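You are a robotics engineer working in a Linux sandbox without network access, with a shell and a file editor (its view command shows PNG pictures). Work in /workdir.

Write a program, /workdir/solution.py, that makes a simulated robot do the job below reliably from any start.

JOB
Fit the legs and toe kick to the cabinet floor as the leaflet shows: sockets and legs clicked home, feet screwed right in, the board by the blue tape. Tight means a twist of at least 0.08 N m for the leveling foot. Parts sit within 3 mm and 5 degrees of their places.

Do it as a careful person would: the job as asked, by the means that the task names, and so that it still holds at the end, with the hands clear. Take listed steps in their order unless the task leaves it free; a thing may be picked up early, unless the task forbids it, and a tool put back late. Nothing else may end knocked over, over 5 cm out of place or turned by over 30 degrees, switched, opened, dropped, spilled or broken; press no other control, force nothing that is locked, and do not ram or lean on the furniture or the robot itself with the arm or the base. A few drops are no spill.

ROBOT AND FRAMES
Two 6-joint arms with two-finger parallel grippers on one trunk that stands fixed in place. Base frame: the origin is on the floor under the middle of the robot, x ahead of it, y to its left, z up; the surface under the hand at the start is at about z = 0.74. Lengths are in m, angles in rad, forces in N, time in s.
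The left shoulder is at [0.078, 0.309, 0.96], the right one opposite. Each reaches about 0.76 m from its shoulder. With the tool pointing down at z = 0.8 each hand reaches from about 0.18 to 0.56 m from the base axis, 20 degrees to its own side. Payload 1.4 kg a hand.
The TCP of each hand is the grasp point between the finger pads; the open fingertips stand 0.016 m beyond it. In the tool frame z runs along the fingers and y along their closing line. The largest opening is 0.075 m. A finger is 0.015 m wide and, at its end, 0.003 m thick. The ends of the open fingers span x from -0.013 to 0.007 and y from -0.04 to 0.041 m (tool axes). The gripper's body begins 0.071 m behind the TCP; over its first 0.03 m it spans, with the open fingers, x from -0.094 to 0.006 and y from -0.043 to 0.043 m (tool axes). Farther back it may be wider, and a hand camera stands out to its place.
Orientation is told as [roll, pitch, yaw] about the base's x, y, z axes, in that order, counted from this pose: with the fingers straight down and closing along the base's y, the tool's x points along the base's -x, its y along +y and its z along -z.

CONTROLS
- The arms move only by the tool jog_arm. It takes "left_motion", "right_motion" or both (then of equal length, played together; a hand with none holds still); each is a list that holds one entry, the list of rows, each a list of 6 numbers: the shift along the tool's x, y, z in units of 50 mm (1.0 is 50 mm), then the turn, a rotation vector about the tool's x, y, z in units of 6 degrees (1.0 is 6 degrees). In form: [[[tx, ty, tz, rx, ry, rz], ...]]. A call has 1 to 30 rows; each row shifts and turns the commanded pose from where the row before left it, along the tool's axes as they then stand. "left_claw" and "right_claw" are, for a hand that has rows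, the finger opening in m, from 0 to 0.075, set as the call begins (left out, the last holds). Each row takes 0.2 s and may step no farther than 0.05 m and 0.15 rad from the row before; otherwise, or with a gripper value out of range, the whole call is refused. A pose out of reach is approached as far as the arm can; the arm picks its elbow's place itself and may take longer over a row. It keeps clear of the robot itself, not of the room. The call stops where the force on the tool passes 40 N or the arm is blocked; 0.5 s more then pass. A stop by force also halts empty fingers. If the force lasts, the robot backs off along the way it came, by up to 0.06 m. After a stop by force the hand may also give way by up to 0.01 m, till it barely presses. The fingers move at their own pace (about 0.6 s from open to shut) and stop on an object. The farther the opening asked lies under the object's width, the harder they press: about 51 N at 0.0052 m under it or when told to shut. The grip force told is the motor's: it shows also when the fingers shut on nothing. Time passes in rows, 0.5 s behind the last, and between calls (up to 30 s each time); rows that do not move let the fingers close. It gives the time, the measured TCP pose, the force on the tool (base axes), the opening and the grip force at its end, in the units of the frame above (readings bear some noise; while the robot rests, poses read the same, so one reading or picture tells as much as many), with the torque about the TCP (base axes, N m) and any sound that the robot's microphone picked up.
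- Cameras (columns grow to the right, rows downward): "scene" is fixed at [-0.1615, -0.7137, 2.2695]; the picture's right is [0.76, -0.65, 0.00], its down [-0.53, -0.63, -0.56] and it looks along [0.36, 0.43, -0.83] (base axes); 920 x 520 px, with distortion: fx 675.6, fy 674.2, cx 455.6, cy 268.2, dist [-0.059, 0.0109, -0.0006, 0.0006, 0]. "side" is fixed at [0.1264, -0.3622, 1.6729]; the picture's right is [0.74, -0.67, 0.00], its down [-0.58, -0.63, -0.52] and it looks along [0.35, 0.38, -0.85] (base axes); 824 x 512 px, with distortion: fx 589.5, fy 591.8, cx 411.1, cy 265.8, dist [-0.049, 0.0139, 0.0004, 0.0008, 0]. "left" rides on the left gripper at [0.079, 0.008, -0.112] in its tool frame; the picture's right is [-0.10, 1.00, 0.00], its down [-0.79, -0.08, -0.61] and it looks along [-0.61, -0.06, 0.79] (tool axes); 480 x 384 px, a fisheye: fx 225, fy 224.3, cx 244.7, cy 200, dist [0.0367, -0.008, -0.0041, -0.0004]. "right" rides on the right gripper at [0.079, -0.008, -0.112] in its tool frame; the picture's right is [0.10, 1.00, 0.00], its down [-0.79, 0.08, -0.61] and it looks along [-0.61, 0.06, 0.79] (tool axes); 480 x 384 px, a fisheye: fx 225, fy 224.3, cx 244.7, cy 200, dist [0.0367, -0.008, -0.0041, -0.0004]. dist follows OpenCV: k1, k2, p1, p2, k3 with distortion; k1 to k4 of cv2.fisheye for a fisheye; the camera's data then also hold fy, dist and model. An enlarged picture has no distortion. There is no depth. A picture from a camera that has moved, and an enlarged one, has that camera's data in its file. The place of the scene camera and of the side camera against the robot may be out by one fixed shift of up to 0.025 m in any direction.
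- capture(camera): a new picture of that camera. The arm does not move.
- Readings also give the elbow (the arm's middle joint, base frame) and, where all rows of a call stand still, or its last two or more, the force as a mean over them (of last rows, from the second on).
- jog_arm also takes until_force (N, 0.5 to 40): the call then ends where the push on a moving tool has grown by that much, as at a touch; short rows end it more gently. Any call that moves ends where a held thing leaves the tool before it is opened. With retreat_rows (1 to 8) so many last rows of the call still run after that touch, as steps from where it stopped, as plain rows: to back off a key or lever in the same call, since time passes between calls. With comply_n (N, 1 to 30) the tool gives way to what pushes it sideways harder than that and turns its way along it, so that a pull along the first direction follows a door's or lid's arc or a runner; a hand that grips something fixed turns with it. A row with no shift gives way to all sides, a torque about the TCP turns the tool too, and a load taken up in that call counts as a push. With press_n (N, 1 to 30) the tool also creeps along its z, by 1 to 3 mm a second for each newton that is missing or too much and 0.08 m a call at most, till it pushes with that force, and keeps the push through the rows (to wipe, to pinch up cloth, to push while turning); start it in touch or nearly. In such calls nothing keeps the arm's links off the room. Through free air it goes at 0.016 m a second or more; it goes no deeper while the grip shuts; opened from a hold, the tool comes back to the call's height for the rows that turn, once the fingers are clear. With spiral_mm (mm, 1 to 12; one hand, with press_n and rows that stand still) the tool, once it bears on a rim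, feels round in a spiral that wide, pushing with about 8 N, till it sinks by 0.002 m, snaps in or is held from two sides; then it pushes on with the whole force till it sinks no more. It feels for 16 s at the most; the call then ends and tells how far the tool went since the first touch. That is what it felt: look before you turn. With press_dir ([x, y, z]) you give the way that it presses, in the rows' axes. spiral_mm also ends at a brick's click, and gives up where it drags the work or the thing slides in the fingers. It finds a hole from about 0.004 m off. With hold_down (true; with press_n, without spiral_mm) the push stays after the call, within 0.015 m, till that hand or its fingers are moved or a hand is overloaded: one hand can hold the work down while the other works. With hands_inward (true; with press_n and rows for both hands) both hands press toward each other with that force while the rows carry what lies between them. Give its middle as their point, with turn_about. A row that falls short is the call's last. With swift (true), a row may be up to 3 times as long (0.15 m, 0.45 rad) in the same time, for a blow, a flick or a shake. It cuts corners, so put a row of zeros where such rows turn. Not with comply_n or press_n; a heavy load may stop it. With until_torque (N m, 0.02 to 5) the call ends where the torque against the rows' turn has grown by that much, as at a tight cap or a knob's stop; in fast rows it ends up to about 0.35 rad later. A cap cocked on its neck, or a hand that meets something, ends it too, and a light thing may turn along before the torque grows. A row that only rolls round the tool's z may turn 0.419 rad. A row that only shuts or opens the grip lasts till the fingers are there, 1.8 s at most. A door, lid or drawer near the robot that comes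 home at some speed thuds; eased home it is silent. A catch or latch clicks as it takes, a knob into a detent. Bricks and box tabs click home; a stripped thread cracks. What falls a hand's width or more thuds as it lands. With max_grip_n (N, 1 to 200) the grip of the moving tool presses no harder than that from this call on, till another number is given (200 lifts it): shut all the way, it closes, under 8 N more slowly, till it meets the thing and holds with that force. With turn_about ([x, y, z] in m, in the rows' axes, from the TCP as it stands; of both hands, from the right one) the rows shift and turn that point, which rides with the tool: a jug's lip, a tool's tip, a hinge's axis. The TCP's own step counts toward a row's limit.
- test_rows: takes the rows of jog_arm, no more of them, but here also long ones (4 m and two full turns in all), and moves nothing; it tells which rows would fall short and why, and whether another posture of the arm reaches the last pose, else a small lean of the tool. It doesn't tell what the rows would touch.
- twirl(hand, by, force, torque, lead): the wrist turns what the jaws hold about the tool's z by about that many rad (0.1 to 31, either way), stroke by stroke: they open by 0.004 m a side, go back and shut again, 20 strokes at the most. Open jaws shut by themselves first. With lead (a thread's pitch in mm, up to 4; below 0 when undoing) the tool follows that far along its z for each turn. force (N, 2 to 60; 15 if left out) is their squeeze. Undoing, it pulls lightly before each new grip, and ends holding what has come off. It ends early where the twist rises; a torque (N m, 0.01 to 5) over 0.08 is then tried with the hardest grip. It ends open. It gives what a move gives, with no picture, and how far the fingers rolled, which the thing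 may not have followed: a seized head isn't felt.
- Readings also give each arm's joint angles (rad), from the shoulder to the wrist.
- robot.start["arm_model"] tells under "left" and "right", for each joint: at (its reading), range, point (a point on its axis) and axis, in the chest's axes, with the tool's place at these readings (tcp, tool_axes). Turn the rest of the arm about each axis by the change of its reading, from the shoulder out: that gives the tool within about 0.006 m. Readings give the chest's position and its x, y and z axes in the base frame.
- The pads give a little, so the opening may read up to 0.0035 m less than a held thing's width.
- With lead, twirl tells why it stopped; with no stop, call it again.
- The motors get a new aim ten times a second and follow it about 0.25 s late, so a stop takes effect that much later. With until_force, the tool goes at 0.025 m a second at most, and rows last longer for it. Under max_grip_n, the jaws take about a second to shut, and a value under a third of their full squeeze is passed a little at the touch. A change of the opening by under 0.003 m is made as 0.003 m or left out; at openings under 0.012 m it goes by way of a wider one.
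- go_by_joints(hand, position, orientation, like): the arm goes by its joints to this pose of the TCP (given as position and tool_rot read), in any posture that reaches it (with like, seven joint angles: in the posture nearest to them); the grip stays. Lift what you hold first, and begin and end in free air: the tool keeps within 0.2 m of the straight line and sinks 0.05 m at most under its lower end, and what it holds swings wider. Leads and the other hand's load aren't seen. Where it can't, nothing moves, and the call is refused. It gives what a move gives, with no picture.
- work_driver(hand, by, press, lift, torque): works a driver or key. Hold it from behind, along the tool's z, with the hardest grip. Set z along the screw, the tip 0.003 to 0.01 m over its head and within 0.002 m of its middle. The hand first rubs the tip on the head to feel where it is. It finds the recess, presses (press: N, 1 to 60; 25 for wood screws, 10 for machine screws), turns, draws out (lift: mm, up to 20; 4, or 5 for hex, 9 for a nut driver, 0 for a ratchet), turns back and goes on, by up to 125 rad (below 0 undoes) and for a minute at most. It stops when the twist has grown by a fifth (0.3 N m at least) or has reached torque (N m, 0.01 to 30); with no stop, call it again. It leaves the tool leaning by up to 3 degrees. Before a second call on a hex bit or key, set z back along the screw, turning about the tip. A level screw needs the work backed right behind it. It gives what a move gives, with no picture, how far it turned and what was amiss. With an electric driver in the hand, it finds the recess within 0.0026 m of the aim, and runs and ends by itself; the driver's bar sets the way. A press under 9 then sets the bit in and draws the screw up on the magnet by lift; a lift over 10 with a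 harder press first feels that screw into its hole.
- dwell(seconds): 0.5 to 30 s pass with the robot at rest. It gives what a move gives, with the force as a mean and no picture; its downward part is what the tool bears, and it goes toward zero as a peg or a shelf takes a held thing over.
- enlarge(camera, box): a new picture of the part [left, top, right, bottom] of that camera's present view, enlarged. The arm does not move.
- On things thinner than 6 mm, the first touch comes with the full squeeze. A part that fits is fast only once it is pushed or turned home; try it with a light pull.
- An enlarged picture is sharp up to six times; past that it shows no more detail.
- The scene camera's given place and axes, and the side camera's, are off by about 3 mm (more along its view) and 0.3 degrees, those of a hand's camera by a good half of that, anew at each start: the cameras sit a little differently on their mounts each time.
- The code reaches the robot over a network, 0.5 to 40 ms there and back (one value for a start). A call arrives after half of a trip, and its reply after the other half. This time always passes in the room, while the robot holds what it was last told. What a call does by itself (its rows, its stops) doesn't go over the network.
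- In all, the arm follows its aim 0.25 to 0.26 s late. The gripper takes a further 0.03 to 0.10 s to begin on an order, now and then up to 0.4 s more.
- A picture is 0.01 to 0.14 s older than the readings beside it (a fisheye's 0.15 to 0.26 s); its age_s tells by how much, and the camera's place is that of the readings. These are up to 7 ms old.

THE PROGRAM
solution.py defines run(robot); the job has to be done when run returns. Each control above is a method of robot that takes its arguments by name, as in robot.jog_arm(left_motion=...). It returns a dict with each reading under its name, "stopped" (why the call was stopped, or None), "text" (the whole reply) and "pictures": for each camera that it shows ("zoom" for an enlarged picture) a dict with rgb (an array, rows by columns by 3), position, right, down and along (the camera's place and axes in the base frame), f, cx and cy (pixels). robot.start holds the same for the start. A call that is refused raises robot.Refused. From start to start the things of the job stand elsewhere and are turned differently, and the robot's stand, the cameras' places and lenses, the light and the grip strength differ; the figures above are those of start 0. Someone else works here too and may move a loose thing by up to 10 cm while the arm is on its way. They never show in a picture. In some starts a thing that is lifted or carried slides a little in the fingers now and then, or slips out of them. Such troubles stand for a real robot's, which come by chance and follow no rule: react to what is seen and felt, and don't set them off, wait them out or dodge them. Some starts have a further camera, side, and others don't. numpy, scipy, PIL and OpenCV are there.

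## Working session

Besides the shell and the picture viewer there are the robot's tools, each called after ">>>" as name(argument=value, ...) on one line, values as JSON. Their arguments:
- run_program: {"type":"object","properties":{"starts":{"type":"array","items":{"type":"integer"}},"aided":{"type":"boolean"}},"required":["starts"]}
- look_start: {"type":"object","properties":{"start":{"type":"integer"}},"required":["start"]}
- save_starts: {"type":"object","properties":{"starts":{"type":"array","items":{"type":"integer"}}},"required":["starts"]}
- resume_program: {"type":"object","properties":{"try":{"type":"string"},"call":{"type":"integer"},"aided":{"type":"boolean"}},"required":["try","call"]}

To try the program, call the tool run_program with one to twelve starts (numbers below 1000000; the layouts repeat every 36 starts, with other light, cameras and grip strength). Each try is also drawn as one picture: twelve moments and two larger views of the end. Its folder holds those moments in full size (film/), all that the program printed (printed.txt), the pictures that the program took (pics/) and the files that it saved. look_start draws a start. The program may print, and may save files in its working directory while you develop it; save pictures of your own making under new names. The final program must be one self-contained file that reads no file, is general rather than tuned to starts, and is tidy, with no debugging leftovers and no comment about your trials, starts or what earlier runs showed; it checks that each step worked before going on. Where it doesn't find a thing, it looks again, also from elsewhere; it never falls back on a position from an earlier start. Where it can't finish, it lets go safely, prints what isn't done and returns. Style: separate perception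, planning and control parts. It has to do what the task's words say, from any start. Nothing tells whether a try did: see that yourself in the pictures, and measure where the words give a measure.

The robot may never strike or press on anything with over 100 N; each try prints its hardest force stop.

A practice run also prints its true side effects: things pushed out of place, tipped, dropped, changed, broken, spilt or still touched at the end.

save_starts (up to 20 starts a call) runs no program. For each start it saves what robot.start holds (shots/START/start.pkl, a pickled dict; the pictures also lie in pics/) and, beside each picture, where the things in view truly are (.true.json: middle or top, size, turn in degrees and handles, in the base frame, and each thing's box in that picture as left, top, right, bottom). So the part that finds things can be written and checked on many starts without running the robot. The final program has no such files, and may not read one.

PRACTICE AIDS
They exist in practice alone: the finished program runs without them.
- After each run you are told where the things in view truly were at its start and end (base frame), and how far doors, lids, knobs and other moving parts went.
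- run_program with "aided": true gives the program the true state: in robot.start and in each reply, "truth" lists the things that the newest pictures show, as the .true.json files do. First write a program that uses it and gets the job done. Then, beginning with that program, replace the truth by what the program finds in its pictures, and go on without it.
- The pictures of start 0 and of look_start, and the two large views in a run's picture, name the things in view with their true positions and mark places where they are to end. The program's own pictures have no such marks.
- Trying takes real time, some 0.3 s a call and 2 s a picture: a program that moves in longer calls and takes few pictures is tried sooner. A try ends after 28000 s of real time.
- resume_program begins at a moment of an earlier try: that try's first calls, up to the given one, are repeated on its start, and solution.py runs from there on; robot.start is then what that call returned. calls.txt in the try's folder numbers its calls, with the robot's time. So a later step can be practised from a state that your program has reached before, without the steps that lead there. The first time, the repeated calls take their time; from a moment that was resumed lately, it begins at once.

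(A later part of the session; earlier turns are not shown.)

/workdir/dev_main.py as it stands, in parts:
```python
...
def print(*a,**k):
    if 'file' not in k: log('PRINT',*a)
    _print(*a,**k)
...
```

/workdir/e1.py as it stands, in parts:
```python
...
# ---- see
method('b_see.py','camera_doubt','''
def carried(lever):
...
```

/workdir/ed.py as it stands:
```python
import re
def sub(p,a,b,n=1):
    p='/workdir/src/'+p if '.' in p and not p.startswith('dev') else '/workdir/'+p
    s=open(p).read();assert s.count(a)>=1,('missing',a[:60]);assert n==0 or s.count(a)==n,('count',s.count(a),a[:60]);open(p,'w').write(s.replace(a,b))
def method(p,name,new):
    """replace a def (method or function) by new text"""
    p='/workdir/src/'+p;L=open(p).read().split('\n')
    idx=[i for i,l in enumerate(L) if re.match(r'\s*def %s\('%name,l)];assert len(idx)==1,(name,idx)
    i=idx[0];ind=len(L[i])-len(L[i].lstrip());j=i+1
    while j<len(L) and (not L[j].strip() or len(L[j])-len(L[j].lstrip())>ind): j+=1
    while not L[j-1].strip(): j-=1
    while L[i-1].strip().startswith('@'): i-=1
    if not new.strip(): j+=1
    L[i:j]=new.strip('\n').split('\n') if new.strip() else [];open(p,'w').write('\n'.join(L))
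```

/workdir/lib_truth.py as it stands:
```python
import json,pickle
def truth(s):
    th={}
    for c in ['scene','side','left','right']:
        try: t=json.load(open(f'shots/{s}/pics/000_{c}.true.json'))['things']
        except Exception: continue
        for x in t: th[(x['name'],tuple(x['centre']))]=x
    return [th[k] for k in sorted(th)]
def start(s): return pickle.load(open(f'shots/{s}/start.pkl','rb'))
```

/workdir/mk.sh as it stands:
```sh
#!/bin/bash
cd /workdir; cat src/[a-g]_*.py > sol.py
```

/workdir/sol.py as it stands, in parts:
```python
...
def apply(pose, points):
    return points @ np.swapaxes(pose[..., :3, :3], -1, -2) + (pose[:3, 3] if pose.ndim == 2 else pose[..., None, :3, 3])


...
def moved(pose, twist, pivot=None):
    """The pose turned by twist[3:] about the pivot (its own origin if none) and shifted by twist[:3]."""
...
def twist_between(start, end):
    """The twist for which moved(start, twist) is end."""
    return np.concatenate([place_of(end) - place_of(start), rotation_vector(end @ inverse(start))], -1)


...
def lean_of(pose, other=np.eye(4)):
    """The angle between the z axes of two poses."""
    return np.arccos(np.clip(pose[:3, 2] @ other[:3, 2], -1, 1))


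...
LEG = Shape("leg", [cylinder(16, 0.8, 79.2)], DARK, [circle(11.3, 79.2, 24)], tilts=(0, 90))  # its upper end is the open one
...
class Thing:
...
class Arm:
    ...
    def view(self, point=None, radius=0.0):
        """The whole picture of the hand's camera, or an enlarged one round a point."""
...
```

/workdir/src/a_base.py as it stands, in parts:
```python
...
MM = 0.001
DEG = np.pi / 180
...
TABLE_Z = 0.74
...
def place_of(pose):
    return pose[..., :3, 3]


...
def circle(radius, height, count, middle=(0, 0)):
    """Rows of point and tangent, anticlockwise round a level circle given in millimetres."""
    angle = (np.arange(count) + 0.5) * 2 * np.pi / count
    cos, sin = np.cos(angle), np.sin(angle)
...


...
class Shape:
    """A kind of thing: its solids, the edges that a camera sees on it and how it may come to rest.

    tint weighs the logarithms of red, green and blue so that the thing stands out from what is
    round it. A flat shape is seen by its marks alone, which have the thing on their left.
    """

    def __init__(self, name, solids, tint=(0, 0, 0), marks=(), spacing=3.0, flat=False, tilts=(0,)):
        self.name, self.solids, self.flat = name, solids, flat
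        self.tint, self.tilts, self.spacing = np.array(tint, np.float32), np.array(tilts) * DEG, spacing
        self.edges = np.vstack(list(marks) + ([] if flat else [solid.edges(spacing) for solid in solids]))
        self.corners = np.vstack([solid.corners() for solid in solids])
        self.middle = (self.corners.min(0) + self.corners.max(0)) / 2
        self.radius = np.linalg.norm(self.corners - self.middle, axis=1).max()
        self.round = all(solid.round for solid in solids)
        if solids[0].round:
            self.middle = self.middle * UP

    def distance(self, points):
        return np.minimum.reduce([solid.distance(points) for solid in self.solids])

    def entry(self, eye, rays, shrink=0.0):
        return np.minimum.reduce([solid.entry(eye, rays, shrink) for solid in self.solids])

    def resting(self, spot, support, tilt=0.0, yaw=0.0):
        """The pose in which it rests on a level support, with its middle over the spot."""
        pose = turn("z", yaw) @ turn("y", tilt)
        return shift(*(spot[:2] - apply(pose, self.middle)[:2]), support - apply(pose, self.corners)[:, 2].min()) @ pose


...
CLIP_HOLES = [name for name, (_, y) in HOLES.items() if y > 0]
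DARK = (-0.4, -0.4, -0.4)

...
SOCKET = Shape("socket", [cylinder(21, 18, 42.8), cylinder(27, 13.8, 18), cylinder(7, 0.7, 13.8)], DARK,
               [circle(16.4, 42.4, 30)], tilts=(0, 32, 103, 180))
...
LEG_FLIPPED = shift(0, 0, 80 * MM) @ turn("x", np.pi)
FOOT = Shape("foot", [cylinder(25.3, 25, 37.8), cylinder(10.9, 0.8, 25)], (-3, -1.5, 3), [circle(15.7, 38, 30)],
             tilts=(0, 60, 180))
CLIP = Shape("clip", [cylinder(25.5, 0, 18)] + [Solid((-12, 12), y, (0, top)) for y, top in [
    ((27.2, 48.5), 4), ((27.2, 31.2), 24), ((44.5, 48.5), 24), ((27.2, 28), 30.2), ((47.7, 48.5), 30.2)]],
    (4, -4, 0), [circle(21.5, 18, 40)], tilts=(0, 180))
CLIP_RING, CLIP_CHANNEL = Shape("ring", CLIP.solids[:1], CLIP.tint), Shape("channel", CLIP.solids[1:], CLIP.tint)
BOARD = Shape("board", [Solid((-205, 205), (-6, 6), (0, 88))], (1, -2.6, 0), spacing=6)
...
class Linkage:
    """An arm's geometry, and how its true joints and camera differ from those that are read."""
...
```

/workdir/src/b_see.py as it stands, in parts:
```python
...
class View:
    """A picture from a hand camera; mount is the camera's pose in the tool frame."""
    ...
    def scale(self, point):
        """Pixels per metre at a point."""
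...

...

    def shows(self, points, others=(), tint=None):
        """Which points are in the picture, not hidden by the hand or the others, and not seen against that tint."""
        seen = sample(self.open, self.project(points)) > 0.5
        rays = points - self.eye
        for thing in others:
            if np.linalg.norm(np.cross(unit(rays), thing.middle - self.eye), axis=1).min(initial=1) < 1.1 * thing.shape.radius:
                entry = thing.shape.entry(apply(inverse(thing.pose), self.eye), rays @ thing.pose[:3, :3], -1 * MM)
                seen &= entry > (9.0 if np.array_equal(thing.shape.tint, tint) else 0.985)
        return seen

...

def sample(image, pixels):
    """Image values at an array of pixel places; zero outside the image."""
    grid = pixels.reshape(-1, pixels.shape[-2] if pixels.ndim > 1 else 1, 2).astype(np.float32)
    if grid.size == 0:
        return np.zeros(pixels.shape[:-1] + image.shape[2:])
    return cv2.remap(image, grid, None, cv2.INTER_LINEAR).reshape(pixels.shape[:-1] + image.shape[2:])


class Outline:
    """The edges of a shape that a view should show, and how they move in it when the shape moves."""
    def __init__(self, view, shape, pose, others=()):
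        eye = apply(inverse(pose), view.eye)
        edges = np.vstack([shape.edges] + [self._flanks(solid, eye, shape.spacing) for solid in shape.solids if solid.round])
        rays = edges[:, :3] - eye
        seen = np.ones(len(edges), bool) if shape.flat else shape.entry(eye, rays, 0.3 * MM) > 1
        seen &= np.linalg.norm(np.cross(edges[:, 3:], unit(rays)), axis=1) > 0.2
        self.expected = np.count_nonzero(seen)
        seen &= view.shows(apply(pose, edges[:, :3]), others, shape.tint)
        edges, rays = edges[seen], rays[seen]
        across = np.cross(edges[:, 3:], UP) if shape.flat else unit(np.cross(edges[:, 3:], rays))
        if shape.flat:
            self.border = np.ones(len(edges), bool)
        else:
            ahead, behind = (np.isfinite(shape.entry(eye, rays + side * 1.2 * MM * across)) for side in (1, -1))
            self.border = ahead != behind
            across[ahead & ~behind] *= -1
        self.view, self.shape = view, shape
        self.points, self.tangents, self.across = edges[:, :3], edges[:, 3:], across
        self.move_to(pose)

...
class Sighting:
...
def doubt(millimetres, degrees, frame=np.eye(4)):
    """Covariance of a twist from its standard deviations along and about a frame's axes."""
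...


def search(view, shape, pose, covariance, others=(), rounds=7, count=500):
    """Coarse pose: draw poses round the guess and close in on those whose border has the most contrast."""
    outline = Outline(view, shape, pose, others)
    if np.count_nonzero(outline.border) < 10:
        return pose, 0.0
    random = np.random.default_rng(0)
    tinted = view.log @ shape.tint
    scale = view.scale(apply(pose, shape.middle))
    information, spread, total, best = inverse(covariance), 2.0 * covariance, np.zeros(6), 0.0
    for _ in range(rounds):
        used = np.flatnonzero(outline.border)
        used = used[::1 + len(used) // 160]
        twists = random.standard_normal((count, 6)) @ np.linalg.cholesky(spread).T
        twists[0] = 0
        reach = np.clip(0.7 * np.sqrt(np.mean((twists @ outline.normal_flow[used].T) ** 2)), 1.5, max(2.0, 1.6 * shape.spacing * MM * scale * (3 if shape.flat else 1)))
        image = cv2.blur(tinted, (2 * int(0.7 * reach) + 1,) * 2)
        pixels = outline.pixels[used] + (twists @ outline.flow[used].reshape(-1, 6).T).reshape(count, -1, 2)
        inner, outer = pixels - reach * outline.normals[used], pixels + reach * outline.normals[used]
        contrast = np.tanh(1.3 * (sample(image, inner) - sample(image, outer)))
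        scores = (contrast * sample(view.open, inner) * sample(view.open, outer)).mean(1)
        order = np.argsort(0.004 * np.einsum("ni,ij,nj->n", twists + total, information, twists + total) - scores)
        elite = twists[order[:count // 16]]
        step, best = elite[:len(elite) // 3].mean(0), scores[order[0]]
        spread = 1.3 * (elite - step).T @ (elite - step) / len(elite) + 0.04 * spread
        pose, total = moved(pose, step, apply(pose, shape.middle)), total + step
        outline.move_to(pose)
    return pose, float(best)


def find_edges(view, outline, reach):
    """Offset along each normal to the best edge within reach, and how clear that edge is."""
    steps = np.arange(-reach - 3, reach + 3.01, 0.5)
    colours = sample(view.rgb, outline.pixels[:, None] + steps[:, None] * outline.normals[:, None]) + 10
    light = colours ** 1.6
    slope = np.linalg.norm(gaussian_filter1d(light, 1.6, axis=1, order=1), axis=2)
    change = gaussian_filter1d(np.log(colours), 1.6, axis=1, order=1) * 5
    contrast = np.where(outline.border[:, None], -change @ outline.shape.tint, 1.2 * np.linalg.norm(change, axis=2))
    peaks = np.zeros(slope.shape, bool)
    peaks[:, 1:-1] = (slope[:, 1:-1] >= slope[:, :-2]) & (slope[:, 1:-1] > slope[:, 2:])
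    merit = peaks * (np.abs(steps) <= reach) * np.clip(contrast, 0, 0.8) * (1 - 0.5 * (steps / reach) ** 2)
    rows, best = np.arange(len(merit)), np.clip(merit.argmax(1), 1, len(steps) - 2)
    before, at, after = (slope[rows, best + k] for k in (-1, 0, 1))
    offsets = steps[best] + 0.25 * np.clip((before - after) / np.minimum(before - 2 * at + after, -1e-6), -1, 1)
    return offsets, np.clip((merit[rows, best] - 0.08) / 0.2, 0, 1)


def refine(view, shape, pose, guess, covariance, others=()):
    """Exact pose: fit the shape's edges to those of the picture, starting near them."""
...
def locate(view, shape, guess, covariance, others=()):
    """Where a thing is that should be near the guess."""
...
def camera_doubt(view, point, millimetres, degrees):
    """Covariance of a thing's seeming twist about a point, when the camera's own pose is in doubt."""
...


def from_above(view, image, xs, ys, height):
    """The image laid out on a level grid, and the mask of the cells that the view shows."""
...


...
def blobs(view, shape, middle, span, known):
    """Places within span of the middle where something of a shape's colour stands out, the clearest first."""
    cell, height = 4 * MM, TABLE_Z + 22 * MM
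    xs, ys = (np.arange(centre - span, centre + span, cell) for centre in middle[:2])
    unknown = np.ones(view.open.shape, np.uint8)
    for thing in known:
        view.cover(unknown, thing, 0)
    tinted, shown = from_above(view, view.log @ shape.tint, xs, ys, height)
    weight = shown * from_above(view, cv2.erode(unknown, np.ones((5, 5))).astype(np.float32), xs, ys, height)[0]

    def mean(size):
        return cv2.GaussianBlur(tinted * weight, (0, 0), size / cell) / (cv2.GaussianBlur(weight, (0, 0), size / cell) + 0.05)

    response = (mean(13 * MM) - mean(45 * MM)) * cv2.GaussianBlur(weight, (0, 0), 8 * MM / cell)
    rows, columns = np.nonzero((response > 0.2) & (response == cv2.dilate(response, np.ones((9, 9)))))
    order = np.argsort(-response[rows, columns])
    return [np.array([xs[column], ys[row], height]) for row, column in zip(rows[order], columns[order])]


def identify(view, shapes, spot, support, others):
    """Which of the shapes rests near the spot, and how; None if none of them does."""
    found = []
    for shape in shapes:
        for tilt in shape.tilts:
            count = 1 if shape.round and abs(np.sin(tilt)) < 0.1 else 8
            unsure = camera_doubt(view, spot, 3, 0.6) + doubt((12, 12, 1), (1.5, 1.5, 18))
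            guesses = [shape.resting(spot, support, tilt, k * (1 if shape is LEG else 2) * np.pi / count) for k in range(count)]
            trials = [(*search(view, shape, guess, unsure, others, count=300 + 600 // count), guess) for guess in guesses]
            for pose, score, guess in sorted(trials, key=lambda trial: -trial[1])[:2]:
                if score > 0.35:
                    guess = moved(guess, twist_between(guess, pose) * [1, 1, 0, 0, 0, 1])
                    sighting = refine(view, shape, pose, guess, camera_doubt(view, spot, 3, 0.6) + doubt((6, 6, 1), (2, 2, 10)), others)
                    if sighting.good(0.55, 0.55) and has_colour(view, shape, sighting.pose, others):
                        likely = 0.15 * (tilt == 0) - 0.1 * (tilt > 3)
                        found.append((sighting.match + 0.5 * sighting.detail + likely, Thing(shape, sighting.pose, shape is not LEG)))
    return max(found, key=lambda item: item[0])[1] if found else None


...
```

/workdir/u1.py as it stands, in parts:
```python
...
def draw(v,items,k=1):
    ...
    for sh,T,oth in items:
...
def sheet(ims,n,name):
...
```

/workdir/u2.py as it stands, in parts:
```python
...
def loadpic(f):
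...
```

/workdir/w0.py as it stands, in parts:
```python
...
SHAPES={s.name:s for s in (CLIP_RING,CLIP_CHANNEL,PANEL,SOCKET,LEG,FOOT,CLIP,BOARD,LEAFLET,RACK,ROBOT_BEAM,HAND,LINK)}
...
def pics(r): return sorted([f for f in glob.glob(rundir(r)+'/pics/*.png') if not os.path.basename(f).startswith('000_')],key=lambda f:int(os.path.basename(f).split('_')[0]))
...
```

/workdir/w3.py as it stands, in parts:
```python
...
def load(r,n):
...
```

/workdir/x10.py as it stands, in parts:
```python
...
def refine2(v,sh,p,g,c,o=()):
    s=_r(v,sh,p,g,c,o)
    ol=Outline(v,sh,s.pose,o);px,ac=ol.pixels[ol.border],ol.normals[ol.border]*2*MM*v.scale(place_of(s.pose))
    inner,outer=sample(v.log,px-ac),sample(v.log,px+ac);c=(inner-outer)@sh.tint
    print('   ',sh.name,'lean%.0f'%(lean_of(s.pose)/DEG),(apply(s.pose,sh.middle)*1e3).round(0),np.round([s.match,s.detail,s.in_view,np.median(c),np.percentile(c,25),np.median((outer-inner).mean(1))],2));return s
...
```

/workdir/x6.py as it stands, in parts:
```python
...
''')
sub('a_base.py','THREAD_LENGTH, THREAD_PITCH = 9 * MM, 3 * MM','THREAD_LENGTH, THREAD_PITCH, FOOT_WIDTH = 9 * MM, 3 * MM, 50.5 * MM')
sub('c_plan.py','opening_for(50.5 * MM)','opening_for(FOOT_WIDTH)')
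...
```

```bash
cd /workdir && cat > e2.py <<'E'
from ed import *
sub('a_base.py','''    tint weighs the logarithms of red, green and blue so that the thing stands out from what is
    round it. A flat shape is seen by its marks alone, which have the thing on their left.''','''    Each tint weighs the logarithms of red, green and blue so that the thing stands out from some
    background. A flat shape is seen by its marks alone, which have the thing on their left.''')
sub('a_base.py','name, solids, tint=(0, 0, 0), marks','name, solids, tints=(0, 0, 0), marks')
sub('a_base.py','self.tint, self.tilts, self.spacing = np.array(tint, np.float32), np.array(tilts) * DEG, spacing','self.tints, self.tilts, self.spacing = np.array(tints, np.float32, ndmin=2), np.array(tilts) * DEG, spacing')
sub('a_base.py','CLIP.tint)','CLIP.tints)',0)
sub('a_base.py','''    def resting(self, spot''','''    def contrast(self, change):
        """How well a change of the colours' logarithms suits a step from the background onto this shape."""
        return (change @ self.tints.T).max(-1)

    def resting(self, spot''')
sub('a_base.py','''(-3, -1.5, 3), [circle(15.7, 38, 30)],
             tilts=(0, 60, 180))''','''[(-3, 0, 3), (-3, -1.5, 3)],
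             [circle(15.7, 38, 30)], tilts=(0, 60, 180))''')
sub('b_see.py','others=(), tint=None):','others=(), tints=None):')
sub('b_see.py','not seen against that tint.','not seen against those tints.')
sub('b_see.py','np.array_equal(thing.shape.tint, tint)','np.array_equal(thing.shape.tints, tints)')
sub('b_see.py','others, shape.tint)','others, shape.tints)')
sub('b_see.py','tinted = view.log @ shape.tint\n','tinted = view.log @ shape.tints.T\n')
sub('b_see.py','image = cv2.blur(tinted, (2 * int(0.7 * reach) + 1,) * 2)','image = np.atleast_3d(cv2.blur(tinted, (2 * int(0.7 * reach) + 1,) * 2))')
sub('b_see.py','np.tanh(1.3 * (sample(image, inner) - sample(image, outer)))','np.tanh(1.3 * (sample(image, inner) - sample(image, outer)).max(-1))')
sub('b_see.py','-change @ outline.shape.tint,','outline.shape.contrast(-change),')
method('b_see.py','sample','''
def sample(image, pixels):
    """Image values at an array of pixel places; zero outside the image."""
    if pixels.size == 0:
        return np.zeros(pixels.shape[:-1] + image.shape[2:])
    grid = pixels.reshape(-1, pixels.shape[-2] if pixels.ndim > 1 else 1, 2).astype(np.float32)
    return cv2.remap(image, grid, None, cv2.INTER_LINEAR).reshape(pixels.shape[:-1] + image.shape[2:])
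''')
sub('b_see.py','''    tinted, shown = from_above(view, view.log @ shape.tint, xs, ys, height)''','''    tinted, shown = from_above(view, view.log @ shape.tints[int(bright)], xs, ys, height)''')
E
python e2.py && sed -i 's/shape.tints\[int(bright)\]/shape.tints[-1]/' src/b_see.py && cat > e2.py <<'E'
from ed import *
method('b_see.py','has_colour','''
def has_colour(view, shape, pose, others):
    """Whether the inside of a shape's outline has that shape's colour, nearly all the way round."""
    outline = Outline(view, shape, pose, others)
    if np.count_nonzero(outline.border) < 10:
        return False
    pixels, across = outline.pixels[outline.border], outline.normals[outline.border] * 2 * MM * view.scale(place_of(pose))
    change = sample(view.log, pixels - across) - sample(view.log, pixels + across)
    least, usual = np.percentile(shape.contrast(change), [25, 50])
    return least > 0.15 and 0.35 < usual < 3 and (shape is not FOOT or abs(np.median(change.mean(1))) < 0.55)
''')
E
python e2.py && ./mk.sh && sed -i 's/(inner-outer)@sh.tint/sh.contrast(inner-outer)/' x10.py x8.py && OMP_NUM_THREADS=1 python x10.py "[(57,24),(57,39),(47,110),(47,115),(57,101),(57,157)]"; python - <<'E'
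from w0 import *
from lib_truth import truth
r='030_start57';x=[x for x in pickle.load(open('runs/'+r+'/rec.pkl','rb')) if x['pic']==24][0]
L=Linkage(x['side']);L.errors=x['errors'];v=View(loadpic(pics(r)[23]),L,x['mount'],x['width'])
g=SOCKET.resting(x['spot'],TABLE_Z);u=camera_doubt(v,x['spot'],3,.6)+doubt((12,12,1),(1.5,1.5,18))
p,s=search(v,SOCKET,g,u,[],count=900);print(s,place_of(p));q=refine(v,SOCKET,p,p,u);print(q.match,place_of(q.pose))
sheet([draw(v,[],450/v.size[1]),draw(v,[(SOCKET,q.pose,[])],450/v.size[1])],2,'a')
print([ (t['centre'],t['tilt']) for t in truth(21) if t['name']=='leg socket'])
E
```

```text
030_start57 24 [397. 381. 762.] [ 1.7 -0.1 -0.  -1.8  0.  -0.4  0.2 -0.1 -0.9  0.1  0.8 -0.2  0.7 -0.4 -0.2 -0.6 -0.1]
    socket lean32 [396. 381. 761.] [0.46 0.42 1.   0.63 0.32 0.52]
    socket lean32 [396. 381. 760.] [0.59 0.52 1.   0.57 0.36 0.48]
    leg lean1 [389. 379. 778.] [0.49 0.46 1.   0.39 0.12 0.32]
    leg lean92 [401. 387. 755.] [0.34 0.34 1.   0.27 0.07 0.22]
    leg lean92 [401. 387. 755.] [0.37 0.37 1.   0.26 0.07 0.21]
030_start57 39 [ 380. -207.  762.] [-2.6  0.6 -0.9  0.4 -0.4  0.7 -0.1 -0.4  0.9 -0.1 -1.  -0.4  0.7  1.2 -0.5 -0.8 -0.1]
    foot lean0 [ 377. -209.  759.] [ 0.8   0.8   1.    1.22  1.01 -0.46]
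    foot lean60 [ 386. -200.  760.] [ 0.46  0.35  1.    1.08  0.74 -0.31]
    foot lean59 [ 389. -206.  760.] [ 0.49  0.35  1.    0.98  0.58 -0.44]
    foot lean179 [ 387. -204.  760.] [ 0.42  0.26  1.    0.5   0.02 -0.19]
030_start47 110 [ 603. -130.  762.] [-0.1  0.2  0.9 -1.4 -0.   1.1 -1.   0.9  0.   0.7 -0.7  0.3  0.1  0.9  0.1 -0.2  0. ]
    foot lean1 [ 624. -118.  758.] [ 0.85  0.85  0.38  1.35  1.16 -0.1 ]
    foot lean60 [ 634. -108.  759.] [ 0.66  0.64  0.31  1.34  1.13 -0.09]
    foot lean60 [ 637. -114.  759.] [ 0.57  0.57  0.31  1.28  1.01 -0.1 ]
    foot lean179 [ 634. -108.  762.] [ 0.78  0.78  0.32  1.22  1.02 -0.1 ]
030_start47 115 [ 439. -202.  762.] [-0.1  0.2  0.9 -1.4 -0.   1.1 -1.   0.9  0.   0.7 -0.7  0.3  0.1  0.9  0.1 -0.2  0. ]
    foot lean0 [ 463. -205.  758.] [ 0.77  0.77  0.37  1.12  0.99 -0.22]
    foot lean60 [ 477. -204.  759.] [ 0.44  0.44  0.13  0.87  0.42 -0.04]
    foot lean60 [ 463. -196.  759.] [ 0.26  0.26  0.17  0.01 -0.02 -0.04]
    foot lean180 [ 463. -202.  759.] [ 0.61  0.61  0.29  1.07  1.   -0.28]
030_start57 101 [ 380. -207.  762.] [-2.6  0.6 -0.9  0.4 -0.4  0.7 -0.1 -0.4  0.9 -0.1 -1.  -0.4  0.7  1.2 -0.5 -0.8 -0.1]
    foot lean0 [ 377. -208.  758.] [ 0.77  0.77  1.    1.15  1.   -0.46]
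    foot lean60 [ 387. -207.  760.] [ 0.47  0.31  1.    0.89  0.3  -0.43]
    foot lean60 [ 387. -199.  759.] [ 0.61  0.43  1.    1.11  0.54 -0.34]
    foot lean180 [ 383. -203.  759.] [ 0.36  0.33  1.    0.46  0.06 -0.21]
030_start57 157 [613. 323. 762.] [ 1.7 -0.1 -0.  -1.8  0.  -0.4  0.2 -0.1 -0.9  0.1  0.8 -0.2  0.7 -0.4 -0.2 -0.6 -0.1]
    socket lean0 [613. 325. 758.] [0.28 0.28 1.   0.09 0.02 0.07]
    socket lean31 [609. 324. 759.] [0.33 0.33 1.   0.51 0.12 0.42]
    socket lean32 [611. 327. 760.] [0.38 0.38 1.   0.21 0.08 0.17]
    socket lean103 [605. 325. 763.] [0.32 0.32 1.   0.22 0.03 0.18]
    socket lean103 [603. 328. 763.] [0.3  0.3  1.   0.23 0.06 0.2 ]
    leg lean90 [597. 313. 758.] [ 0.18  0.18  1.    0.1  -0.02  0.08]
0.27559807896614075 [0.3933 0.3753 0.7413]
0.1773049645390071 [0.3932 0.3744 0.7417]
[([0.372, 0.391, 0.762], 0), ([0.458, 0.338, 0.763], 0), ([0.538, 0.379, 0.761], 32), ([0.628, 0.338, 0.763], 0)]
```

View /workdir/v/a.png

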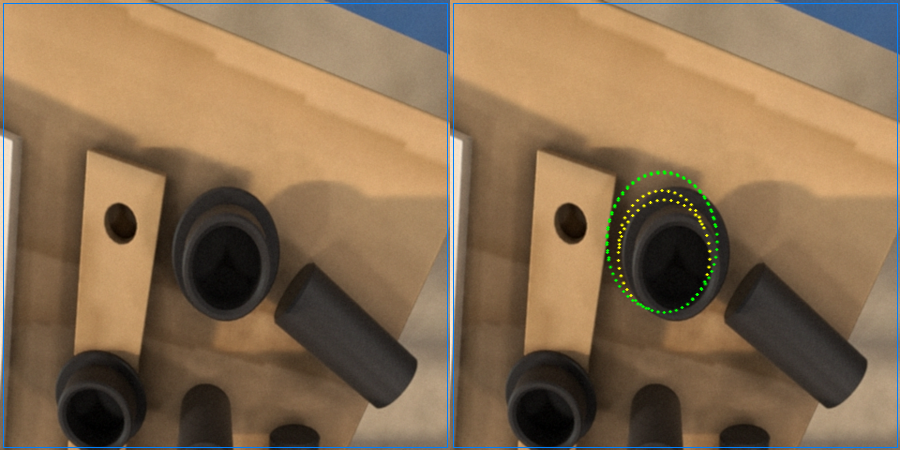

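```bash
cd /workdir && python - <<'E'
from w0 import *
r='030_start57';R=pickle.load(open('runs/'+r+'/rec.pkl','rb'))
for k in (23,24,26,27):
    x=[x for x in R if x['pic']==k][0]
    L=Linkage(x['side']);L.errors=x['errors'];v=View(loadpic(pics(r)[k-1]),L,x['mount'],x['width'])
    sh=LEG if k==26 else SOCKET
    g=sh.resting(x['spot'],TABLE_Z)
    print(k,v.eye.round(3),v.focal,v.centre,v.size)
    for u in (doubt((4,4,1),1),doubt((8,8,15),1)):
        q=locate(v,sh,g,u);print('  ',round(q.match,2),(place_of(q.pose)*1e3).round(1),search(v,sh,g,u)[1])
E
```

```text
23 [0.339 0.363 1.085] [746.1 746.1] [430.7 624.6] [480 480]
   0.76 [480.7 327.2 739.1] 0.47550296783447266
   0.76 [480.9 327.2 738.4] 0.4835220277309418
24 [0.339 0.363 1.085] [567.8 567.8] [225.7 701.9] [480 480]
   0.68 [396.6 382.9 739.1] 0.22927124798297882
   0.74 [396.9 383.2 737.7] 0.2744588255882263
26 [0.339 0.363 1.085] [882.3 882.3] [259.2 582.4] [480 480]
   0.98 [479.2 390.7 738.5] 0.5432896614074707
   0.98 [479.1 390.7 737.7] 0.5432811379432678
27 [0.339 0.363 1.085] [1138.6 1138.6] [508.7 370.6] [480 480]
   0.9 [649.7 321.8 739.9] 0.5850877165794373
   0.92 [649.6 321.7 740.5] 0.5875419974327087
```

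```bash
cd /workdir && cat > e2.py <<'E'
from ed import *
sub('b_see.py','''        reach = np.clip(0.7 * np.sqrt(np.mean((twists @ outline.normal_flow[used].T) ** 2)), 1.5, max(2.0, 1.6 * shape.spacing * MM * scale * (3 if shape.flat else 1)))
''','''        reach = np.clip(0.7 * np.sqrt(np.mean((twists @ outline.normal_flow[used].T) ** 2)), *reaches)
''')
sub('b_see.py','''    scale = view.scale(apply(pose, shape.middle))
    information, spread''','''    scale = view.scale(apply(pose, shape.middle))
    reaches = np.maximum(np.array([1.3, shape.spacing * (4.8 if shape.flat else 1.6)]) * MM * scale, [1.5, 2.0])
    information, spread''')
method('b_see.py','identify','''
def identify(view, shapes, spot, support, others, least=0.62):
    """Which of the shapes rests near the spot, and how; None if none of them matches that well."""
    found, aim_doubt = [], camera_doubt(view, spot, 3, 0.6)
    for shape, tilt in [(shape, tilt) for shape in shapes for tilt in shape.tilts]:
        count = 1 if shape.round and abs(np.sin(tilt)) < 0.1 else 8
        guesses = [shape.resting(spot, support, tilt, k * (1 if shape is LEG else 2) * np.pi / count) for k in range(count)]
        trials = [(*search(view, shape, guess, aim_doubt + doubt((spread, spread, 1), (1.5, 1.5, 18)), others, count=300 + 600 // count), guess)
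                  for guess in guesses for spread in ((12, 4) if count == 1 else (12,))]
        for pose, score, guess in sorted(trials, key=lambda trial: -trial[1])[:2]:
            if score > 0.3:
                guess = moved(guess, twist_between(guess, pose) * [1, 1, 0, 0, 0, 1])
                sighting = refine(view, shape, pose, guess, aim_doubt + doubt((6, 6, 1), (2, 2, 10)), others)
                likely = 0.15 * (tilt == 0) - 0.1 * (tilt > 3)
                if sighting.match > 0.5 and has_colour(view, shape, sighting.pose, others):
                    found.append((sighting.match + 0.5 * sighting.detail + likely, sighting, shape))
    _, sighting, shape = max(found, key=lambda item: item[0], default=(0, None, None))
    return Thing(shape, sighting.pose, shape is not LEG) if found and sighting.good(least, least + 0.1) else None
''')
E
python e2.py; ./mk.sh; cat > x8.py <<'E'
from w0 import *
from lib_truth import truth
import sys
NM={'leg socket':'socket','cabinet leg':'leg','leveling foot':'foot','toe kick clip':'clip'}
out=[]
for d in sorted(glob.glob('runs/030*/rec.pkl'))[int(sys.argv[1])::2]:
    r=d.split('/')[1];s=int(r.split('start')[1]);T=[t for t in truth(s%36) if t['name'] in NM]
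    R=pickle.load(open(d,'rb'));P=pics(r);ok=bad=miss=0;off={}
    for side in ('left','right'):
        E=[]
        for x in R:
            if x['found'] and x['side']==side:
                m=apply(x['found'][1],SHAPES[x['found'][0]].middle);E.append(min((m-t['centre'] for t in T if NM[t['name']]==x['found'][0]),key=np.linalg.norm))
        E=[e for e in E if np.linalg.norm(e)<.04];off[side]=np.median(E,0) if E else 0
    for x in R:
        L=Linkage(x['side']);L.errors=x['errors'];v=View(loadpic(P[x['pic']-1]),L,x['mount'],x['width']);O=[Thing(SHAPES[a],b) for a,b in x['others']]
        th=identify(v,[SHAPES[n] for n in x['shapes']],x['spot'],x['support'],O)
        if th and all(np.linalg.norm(th.middle-o.middle)>.025 for o in O):
            sh,p=th.shape,th.pose;n=sh.name;m=th.middle-off[x['side']]
            t=min(T,key=lambda t:np.linalg.norm(t['centre']-m));e=np.linalg.norm(t['centre']-m)
            good=NM[t['name']]==n and e<.025 and min(abs(lean_of(p)/DEG-t['tilt']),abs(180-lean_of(p)/DEG-t['tilt']) if n=='leg' else 99)<15
            q=refine(v,sh,p,p,doubt(1,1),O);o=Outline(v,sh,p,O)
            px,ac=o.pixels[o.border],o.normals[o.border]*2*MM*v.scale(place_of(p));c=sample(v.log,px-ac)-sample(v.log,px+ac)
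            f=[q.match,q.in_view,*np.percentile(sh.contrast(c),[25,50]),np.median(c.mean(1)),np.median(c[:,2]-c[:,0])];out.append((n,good,f))
            ok+=good;bad+=not good
            if not good: print(r[4:],'#%d'%x['pic'],n,(m*1e3).round(0),'lean %.0f'%(lean_of(p)/DEG),'near',t['name'],t['tilt'],'%.0f'%(e*1e3),np.round(f,2))
        elif not th:
            sp=x['spot']-off[x['side']];t=min(T,key=lambda t:np.linalg.norm((t['centre']-sp)[:2]))
            if np.linalg.norm((t['centre']-sp)[:2])<.02 and NM[t['name']] in x['shapes'] and all(np.linalg.norm(o.middle-off[x['side']]-t['centre'])>.02 for o in O):
                miss+=1;print(r[4:],'  miss #%d'%x['pic'],t['name'],t['tilt'],end=';')
    print(r,len(R),'ok',ok,'bad',bad,'miss',miss)
for n in NM.values():
    F=np.array([f for a,g,f in out if a==n and g]);print(n,len(F),np.percentile(F,[0,50,100],axis=0).round(2).tolist())
E
export OMP_NUM_THREADS=1; (python x8.py 0 > m0.txt & python x8.py 1 > m1.txt; wait); cat m0.txt m1.txt
```

```text
start25   miss #39 leveling foot 0;start25 #74 leg [499. 664. 757.] lean 90 near cabinet leg 90 112 [ 0.66  1.    0.16  0.36 -0.3  -0.09]
start25 #121 clip [ 431. -253.  759.] lean 1 near toe kick clip 0 26 [ 0.71  1.    1.14  1.46 -0.27 -0.89]
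start25 #122 clip [ 295. -204.  757.] lean 1 near toe kick clip 0 27 [ 0.67  1.    1.08  1.44 -0.29 -0.81]
030_start25 98 ok 23 bad 3 miss 1
start38   miss #27 leg socket 32;030_start38 90 ok 27 bad 0 miss 1
start44   miss #28 cabinet leg 0;start44   miss #48 cabinet leg 0;030_start44 75 ok 26 bad 0 miss 2
start47   miss #33 cabinet leg 90;start47   miss #39 leveling foot 0;start47 #45 foot [320.  36. 763.] lean 56 near leveling foot 0 99 [ 0.63  1.    0.25  0.6  -0.33  0.04]
030_start47 89 ok 24 bad 1 miss 2
030_start53 0 ok 0 bad 0 miss 0
start63   miss #39 leveling foot 0;start63   miss #46 leg socket 0;030_start63 77 ok 23 bad 0 miss 2
socket 36 [[0.75, 0.72, 0.27, 0.53, -0.85, 0.35], [0.9, 1.0, 0.55, 0.71, -0.6, 0.4], [0.96, 1.0, 0.9, 1.02, -0.44, 0.44]]
leg 36 [[0.63, 0.8, 0.21, 0.54, -0.75, 0.16], [0.84, 1.0, 0.61, 0.8, -0.67, 0.29], [1.0, 1.0, 0.77, 0.9, -0.45, 0.36]]
foot 35 [[0.68, 0.88, 0.6, 0.76, -0.02, 0.25], [0.85, 1.0, 1.12, 1.26, 0.15, 0.41], [0.91, 1.0, 1.27, 1.39, 0.32, 0.45]]
clip 16 [[0.67, 0.79, 0.6, 0.79, -0.62, -1.0], [0.81, 1.0, 1.08, 1.49, -0.31, -0.85], [0.92, 1.0, 1.39, 1.63, 0.0, -0.44]]
030_start37 0 ok 0 bad 0 miss 0
start42   miss #37 leveling foot 0;start42 #130 clip [ 442. -303.  759.] lean 0 near toe kick clip 0 33 [ 0.6   0.96  1.3   1.4  -0.32 -0.93]
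030_start42 114 ok 20 bad 1 miss 1
start46 #48 foot [ 561. -544.  758.] lean 63 near leveling foot 0 153 [0.7  1.   0.37 0.83 0.01 0.27]
030_start46 90 ok 27 bad 1 miss 0
start51 #48 foot [ 562. -421.  759.] lean 62 near toe kick clip 0 162 [ 0.63  1.    0.2   1.36 -0.43  0.25]
030_start51 106 ok 26 bad 1 miss 0
start57   miss #24 leg socket 0;start57   miss #27 leg socket 0;start57 #55 foot [ 550. -500.  759.] lean 64 near toe kick clip 0 120 [0.66 1.   0.22 0.81 0.04 0.23]
030_start57 179 ok 18 bad 1 miss 2
030_start64 127 ok 28 bad 0 miss 0
socket 33 [[0.74, 0.76, 0.29, 0.51, -0.85, 0.36], [0.92, 1.0, 0.64, 0.78, -0.65, 0.39], [0.97, 1.0, 0.91, 1.02, -0.43, 0.42]]
leg 37 [[0.69, 0.72, 0.3, 0.57, -1.06, 0.07], [0.87, 1.0, 0.66, 0.91, -0.75, 0.22], [1.0, 1.0, 1.15, 1.27, -0.48, 0.34]]
foot 35 [[0.71, 0.77, 0.71, 0.9, -0.04, 0.3], [0.85, 1.0, 1.13, 1.28, 0.15, 0.41], [0.92, 1.0, 1.3, 1.5, 0.47, 0.49]]
clip 14 [[0.81, 0.94, 0.75, 0.97, -0.64, -0.99], [0.88, 1.0, 1.27, 1.53, -0.43, -0.86], [0.99, 1.0, 1.42, 1.76, -0.11, -0.57]]
```

```bash
cd /workdir && cat > e2.py <<'E'
from ed import *
sub('b_see.py','''    return least > 0.15 and 0.35 < usual < 3 and (shape is not FOOT or abs(np.median(change.mean(1))) < 0.55)
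''','''    if shape is not FOOT:
        return least > 0.18 and usual > 0.4
    on_wood = np.median(change[:, 2] - change[:, 0]) > 0.15
    return least > (0.45 if on_wood else 0.25) and usual < 3 and (-0.3 if on_wood else -0.75) < np.median(change.mean(1)) < 0.6
''')
E
python e2.py; ./mk.sh; sed -i 's/^G\[.refine.\]=refine2/G["refine"]=refine2\n_s=G["search"]\ndef s2(v,sh,p,*a,**k):\n    r=_s(v,sh,p,*a,**k)\n    if lean_of(p)<.1: print("  search",sh.name,(place_of(r[0])*1e3).round(0),round(r[1],2))\n    return r\nG["search"]=s2/' x10.py; python x10.py "[(57,24),(63,46)]"
```

```text
030_start57 24 [397. 381. 762.] [ 1.7 -0.1 -0.  -1.8  0.  -0.4  0.2 -0.1 -0.9  0.1  0.8 -0.2  0.7 -0.4 -0.2 -0.6 -0.1]
  search socket [393. 375. 742.] 0.34
  search socket [394. 375. 742.] 0.33
    socket lean1 [393. 375. 762.] [0.2  0.2  1.   0.24 0.03 0.2 ]
    socket lean1 [394. 375. 761.] [0.21 0.21 1.   0.23 0.02 0.19]
    socket lean32 [396. 381. 761.] [0.47 0.37 1.   0.62 0.28 0.52]
    socket lean32 [396. 381. 760.] [0.59 0.49 1.   0.56 0.36 0.47]
    socket lean104 [395. 373. 765.] [0.29 0.29 1.   0.27 0.04 0.23]
    socket lean103 [396. 370. 765.] [0.21 0.21 1.   0.18 0.03 0.15]
    socket lean180 [392. 375. 761.] [0.19 0.19 1.   0.26 0.04 0.22]
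    socket lean180 [392. 375. 761.] [0.23 0.23 1.   0.24 0.04 0.2 ]
  search leg [388. 380. 728.] 0.55
  search leg [389. 378. 729.] 0.53
    leg lean1 [389. 379. 777.] [0.55 0.52 1.   0.41 0.12 0.34]
    leg lean1 [389. 378. 778.] [0.51 0.45 1.   0.34 0.02 0.28]
    leg lean92 [401. 387. 755.] [0.35 0.35 1.   0.27 0.07 0.22]
    leg lean92 [401. 387. 755.] [0.34 0.34 1.   0.27 0.07 0.22]
030_start63 46 [642. 285. 762.] [-0.5 -0.1  0.1  0.2 -0.3  0.1  0.1  0.   0.2  0.2 -0.3  0.1 -0.3  0.  -0.1 -0.7  0.1]
  search socket [627. 290. 736.] 0.84
  search socket [631. 289. 733.] 0.84
    socket lean0 [626. 290. 759.] [0.96 0.95 0.71 0.95 0.87 0.79]
    socket lean0 [627. 290. 758.] [0.98 0.96 0.71 0.95 0.87 0.79]
    socket lean31 [631. 288. 757.] [0.37 0.31 0.72 0.81 0.32 0.67]
    socket lean32 [632. 287. 758.] [0.28 0.28 0.77 0.81 0.06 0.68]
    socket lean102 [632. 290. 760.] [0.45 0.33 0.67 0.9  0.73 0.75]
    socket lean103 [629. 292. 763.] [0.32 0.25 0.69 0.72 0.25 0.6 ]
    socket lean179 [638. 293. 757.] [0.38 0.27 0.66 0.98 0.27 0.82]
    socket lean179 [638. 293. 757.] [0.39 0.28 0.65 1.02 0.3  0.85]
  search leg [631. 285. 736.] 0.3
  search leg [634. 284. 732.] 0.3
    leg lean1 [630. 284. 777.] [ 0.23  0.18  0.65  0.07 -0.01  0.06]
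    leg lean1 [629. 284. 778.] [ 0.23  0.18  0.65  0.11 -0.01  0.09]
    leg lean90 [652. 285. 757.] [ 0.29  0.24  0.73  0.18 -0.    0.15]
    leg lean90 [651. 286. 758.] [0.3  0.25 0.71 0.5  0.01 0.42]
```

```bash
cd /workdir && cat > e2.py <<'E'
from ed import *
sub('a_base.py','DARK = (-0.4, -0.4, -0.4)','DARK = [(-0.4, -0.4, -0.4), (-1.2, -0.3, 0.7)]')
sub('b_see.py','''    if shape is not FOOT:
        return least > 0.18 and usual > 0.4
    on_wood = np.median(change[:, 2] - change[:, 0]) > 0.15
    return least > (0.45 if on_wood else 0.25) and usual < 3 and (-0.3 if on_wood else -0.75) < np.median(change.mean(1)) < 0.6
''','''    brighter, on_wood = np.median(change.mean(1)), np.median(change[:, 2] - change[:, 0]) > 0.15
    if shape is FOOT:
        return least > (0.45 if on_wood else 0.25) and usual < 3 and (-0.3 if on_wood else -0.75) < brighter < 0.6
    return least > 0.28 and usual > 0.45 and (shape is CLIP or brighter < -0.22)
''')
sub('b_see.py','sighting.good(least, least + 0.1) else None','sighting.good(max(least, 1.42 - sighting.in_view), 0.55) else None')
sub('b_see.py','shape.tints[-1], xs','shape.tints.mean(0), xs')
E
python e2.py; ./mk.sh;export OMP_NUM_THREADS=1; (python x8.py 0 > m0.txt & python x8.py 1 > m1.txt; wait); cat m0.txt m1.txt
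```

```text
start25   miss #39 leveling foot 0;start25 #121 clip [ 431. -253.  759.] lean 1 near toe kick clip 0 26 [ 0.71  1.    1.14  1.46 -0.27 -0.89]
start25 #122 clip [ 295. -204.  757.] lean 1 near toe kick clip 0 27 [ 0.67  1.    1.08  1.44 -0.29 -0.81]
030_start25 98 ok 24 bad 2 miss 1
start38   miss #27 leg socket 32;030_start38 90 ok 27 bad 0 miss 1
start44   miss #48 cabinet leg 0;030_start44 75 ok 28 bad 0 miss 1
start47   miss #33 cabinet leg 90;start47   miss #39 leveling foot 0;030_start47 89 ok 24 bad 0 miss 2
030_start53 0 ok 0 bad 0 miss 0
030_start63 77 ok 25 bad 0 miss 0
socket 38 [[0.79, 0.66, 0.58, 0.71, -0.85, 0.35], [0.91, 1.0, 0.76, 0.86, -0.6, 0.4], [0.99, 1.0, 1.0, 1.07, -0.44, 0.45]]
leg 38 [[0.63, 0.55, 0.33, 0.72, -0.97, 0.14], [0.85, 1.0, 0.68, 0.87, -0.67, 0.28], [1.0, 1.0, 1.01, 1.16, -0.45, 0.44]]
foot 36 [[0.68, 0.68, 0.6, 0.76, -0.02, 0.25], [0.85, 1.0, 1.12, 1.26, 0.15, 0.41], [0.91, 1.0, 1.27, 1.39, 0.32, 0.45]]
clip 16 [[0.67, 0.79, 0.6, 0.79, -0.62, -1.0], [0.81, 1.0, 1.08, 1.49, -0.31, -0.85], [0.92, 1.0, 1.39, 1.63, 0.0, -0.44]]
030_start37 0 ok 0 bad 0 miss 0
start42   miss #37 leveling foot 0;start42 #130 clip [ 442. -303.  759.] lean 0 near toe kick clip 0 33 [ 0.6   0.96  1.3   1.4  -0.32 -0.93]
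030_start42 114 ok 22 bad 1 miss 1
030_start46 90 ok 27 bad 0 miss 0
030_start51 106 ok 26 bad 0 miss 0
030_start57 179 ok 20 bad 0 miss 0
030_start64 127 ok 28 bad 0 miss 0
socket 36 [[0.74, 0.59, 0.54, 0.64, -0.87, 0.35], [0.92, 1.0, 0.78, 0.89, -0.64, 0.39], [0.98, 1.0, 0.95, 1.07, -0.41, 0.42]]
leg 37 [[0.69, 0.67, 0.33, 0.63, -1.08, 0.07], [0.88, 1.0, 0.72, 0.94, -0.76, 0.22], [1.0, 1.0, 1.12, 1.3, -0.48, 0.34]]
foot 35 [[0.71, 0.77, 0.71, 0.9, -0.04, 0.3], [0.85, 1.0, 1.13, 1.28, 0.15, 0.41], [0.92, 1.0, 1.3, 1.5, 0.47, 0.49]]
clip 15 [[0.81, 0.56, 0.75, 0.97, -0.64, -0.99], [0.88, 1.0, 1.28, 1.51, -0.41, -0.88], [0.99, 1.0, 1.42, 1.76, -0.11, -0.57]]
```

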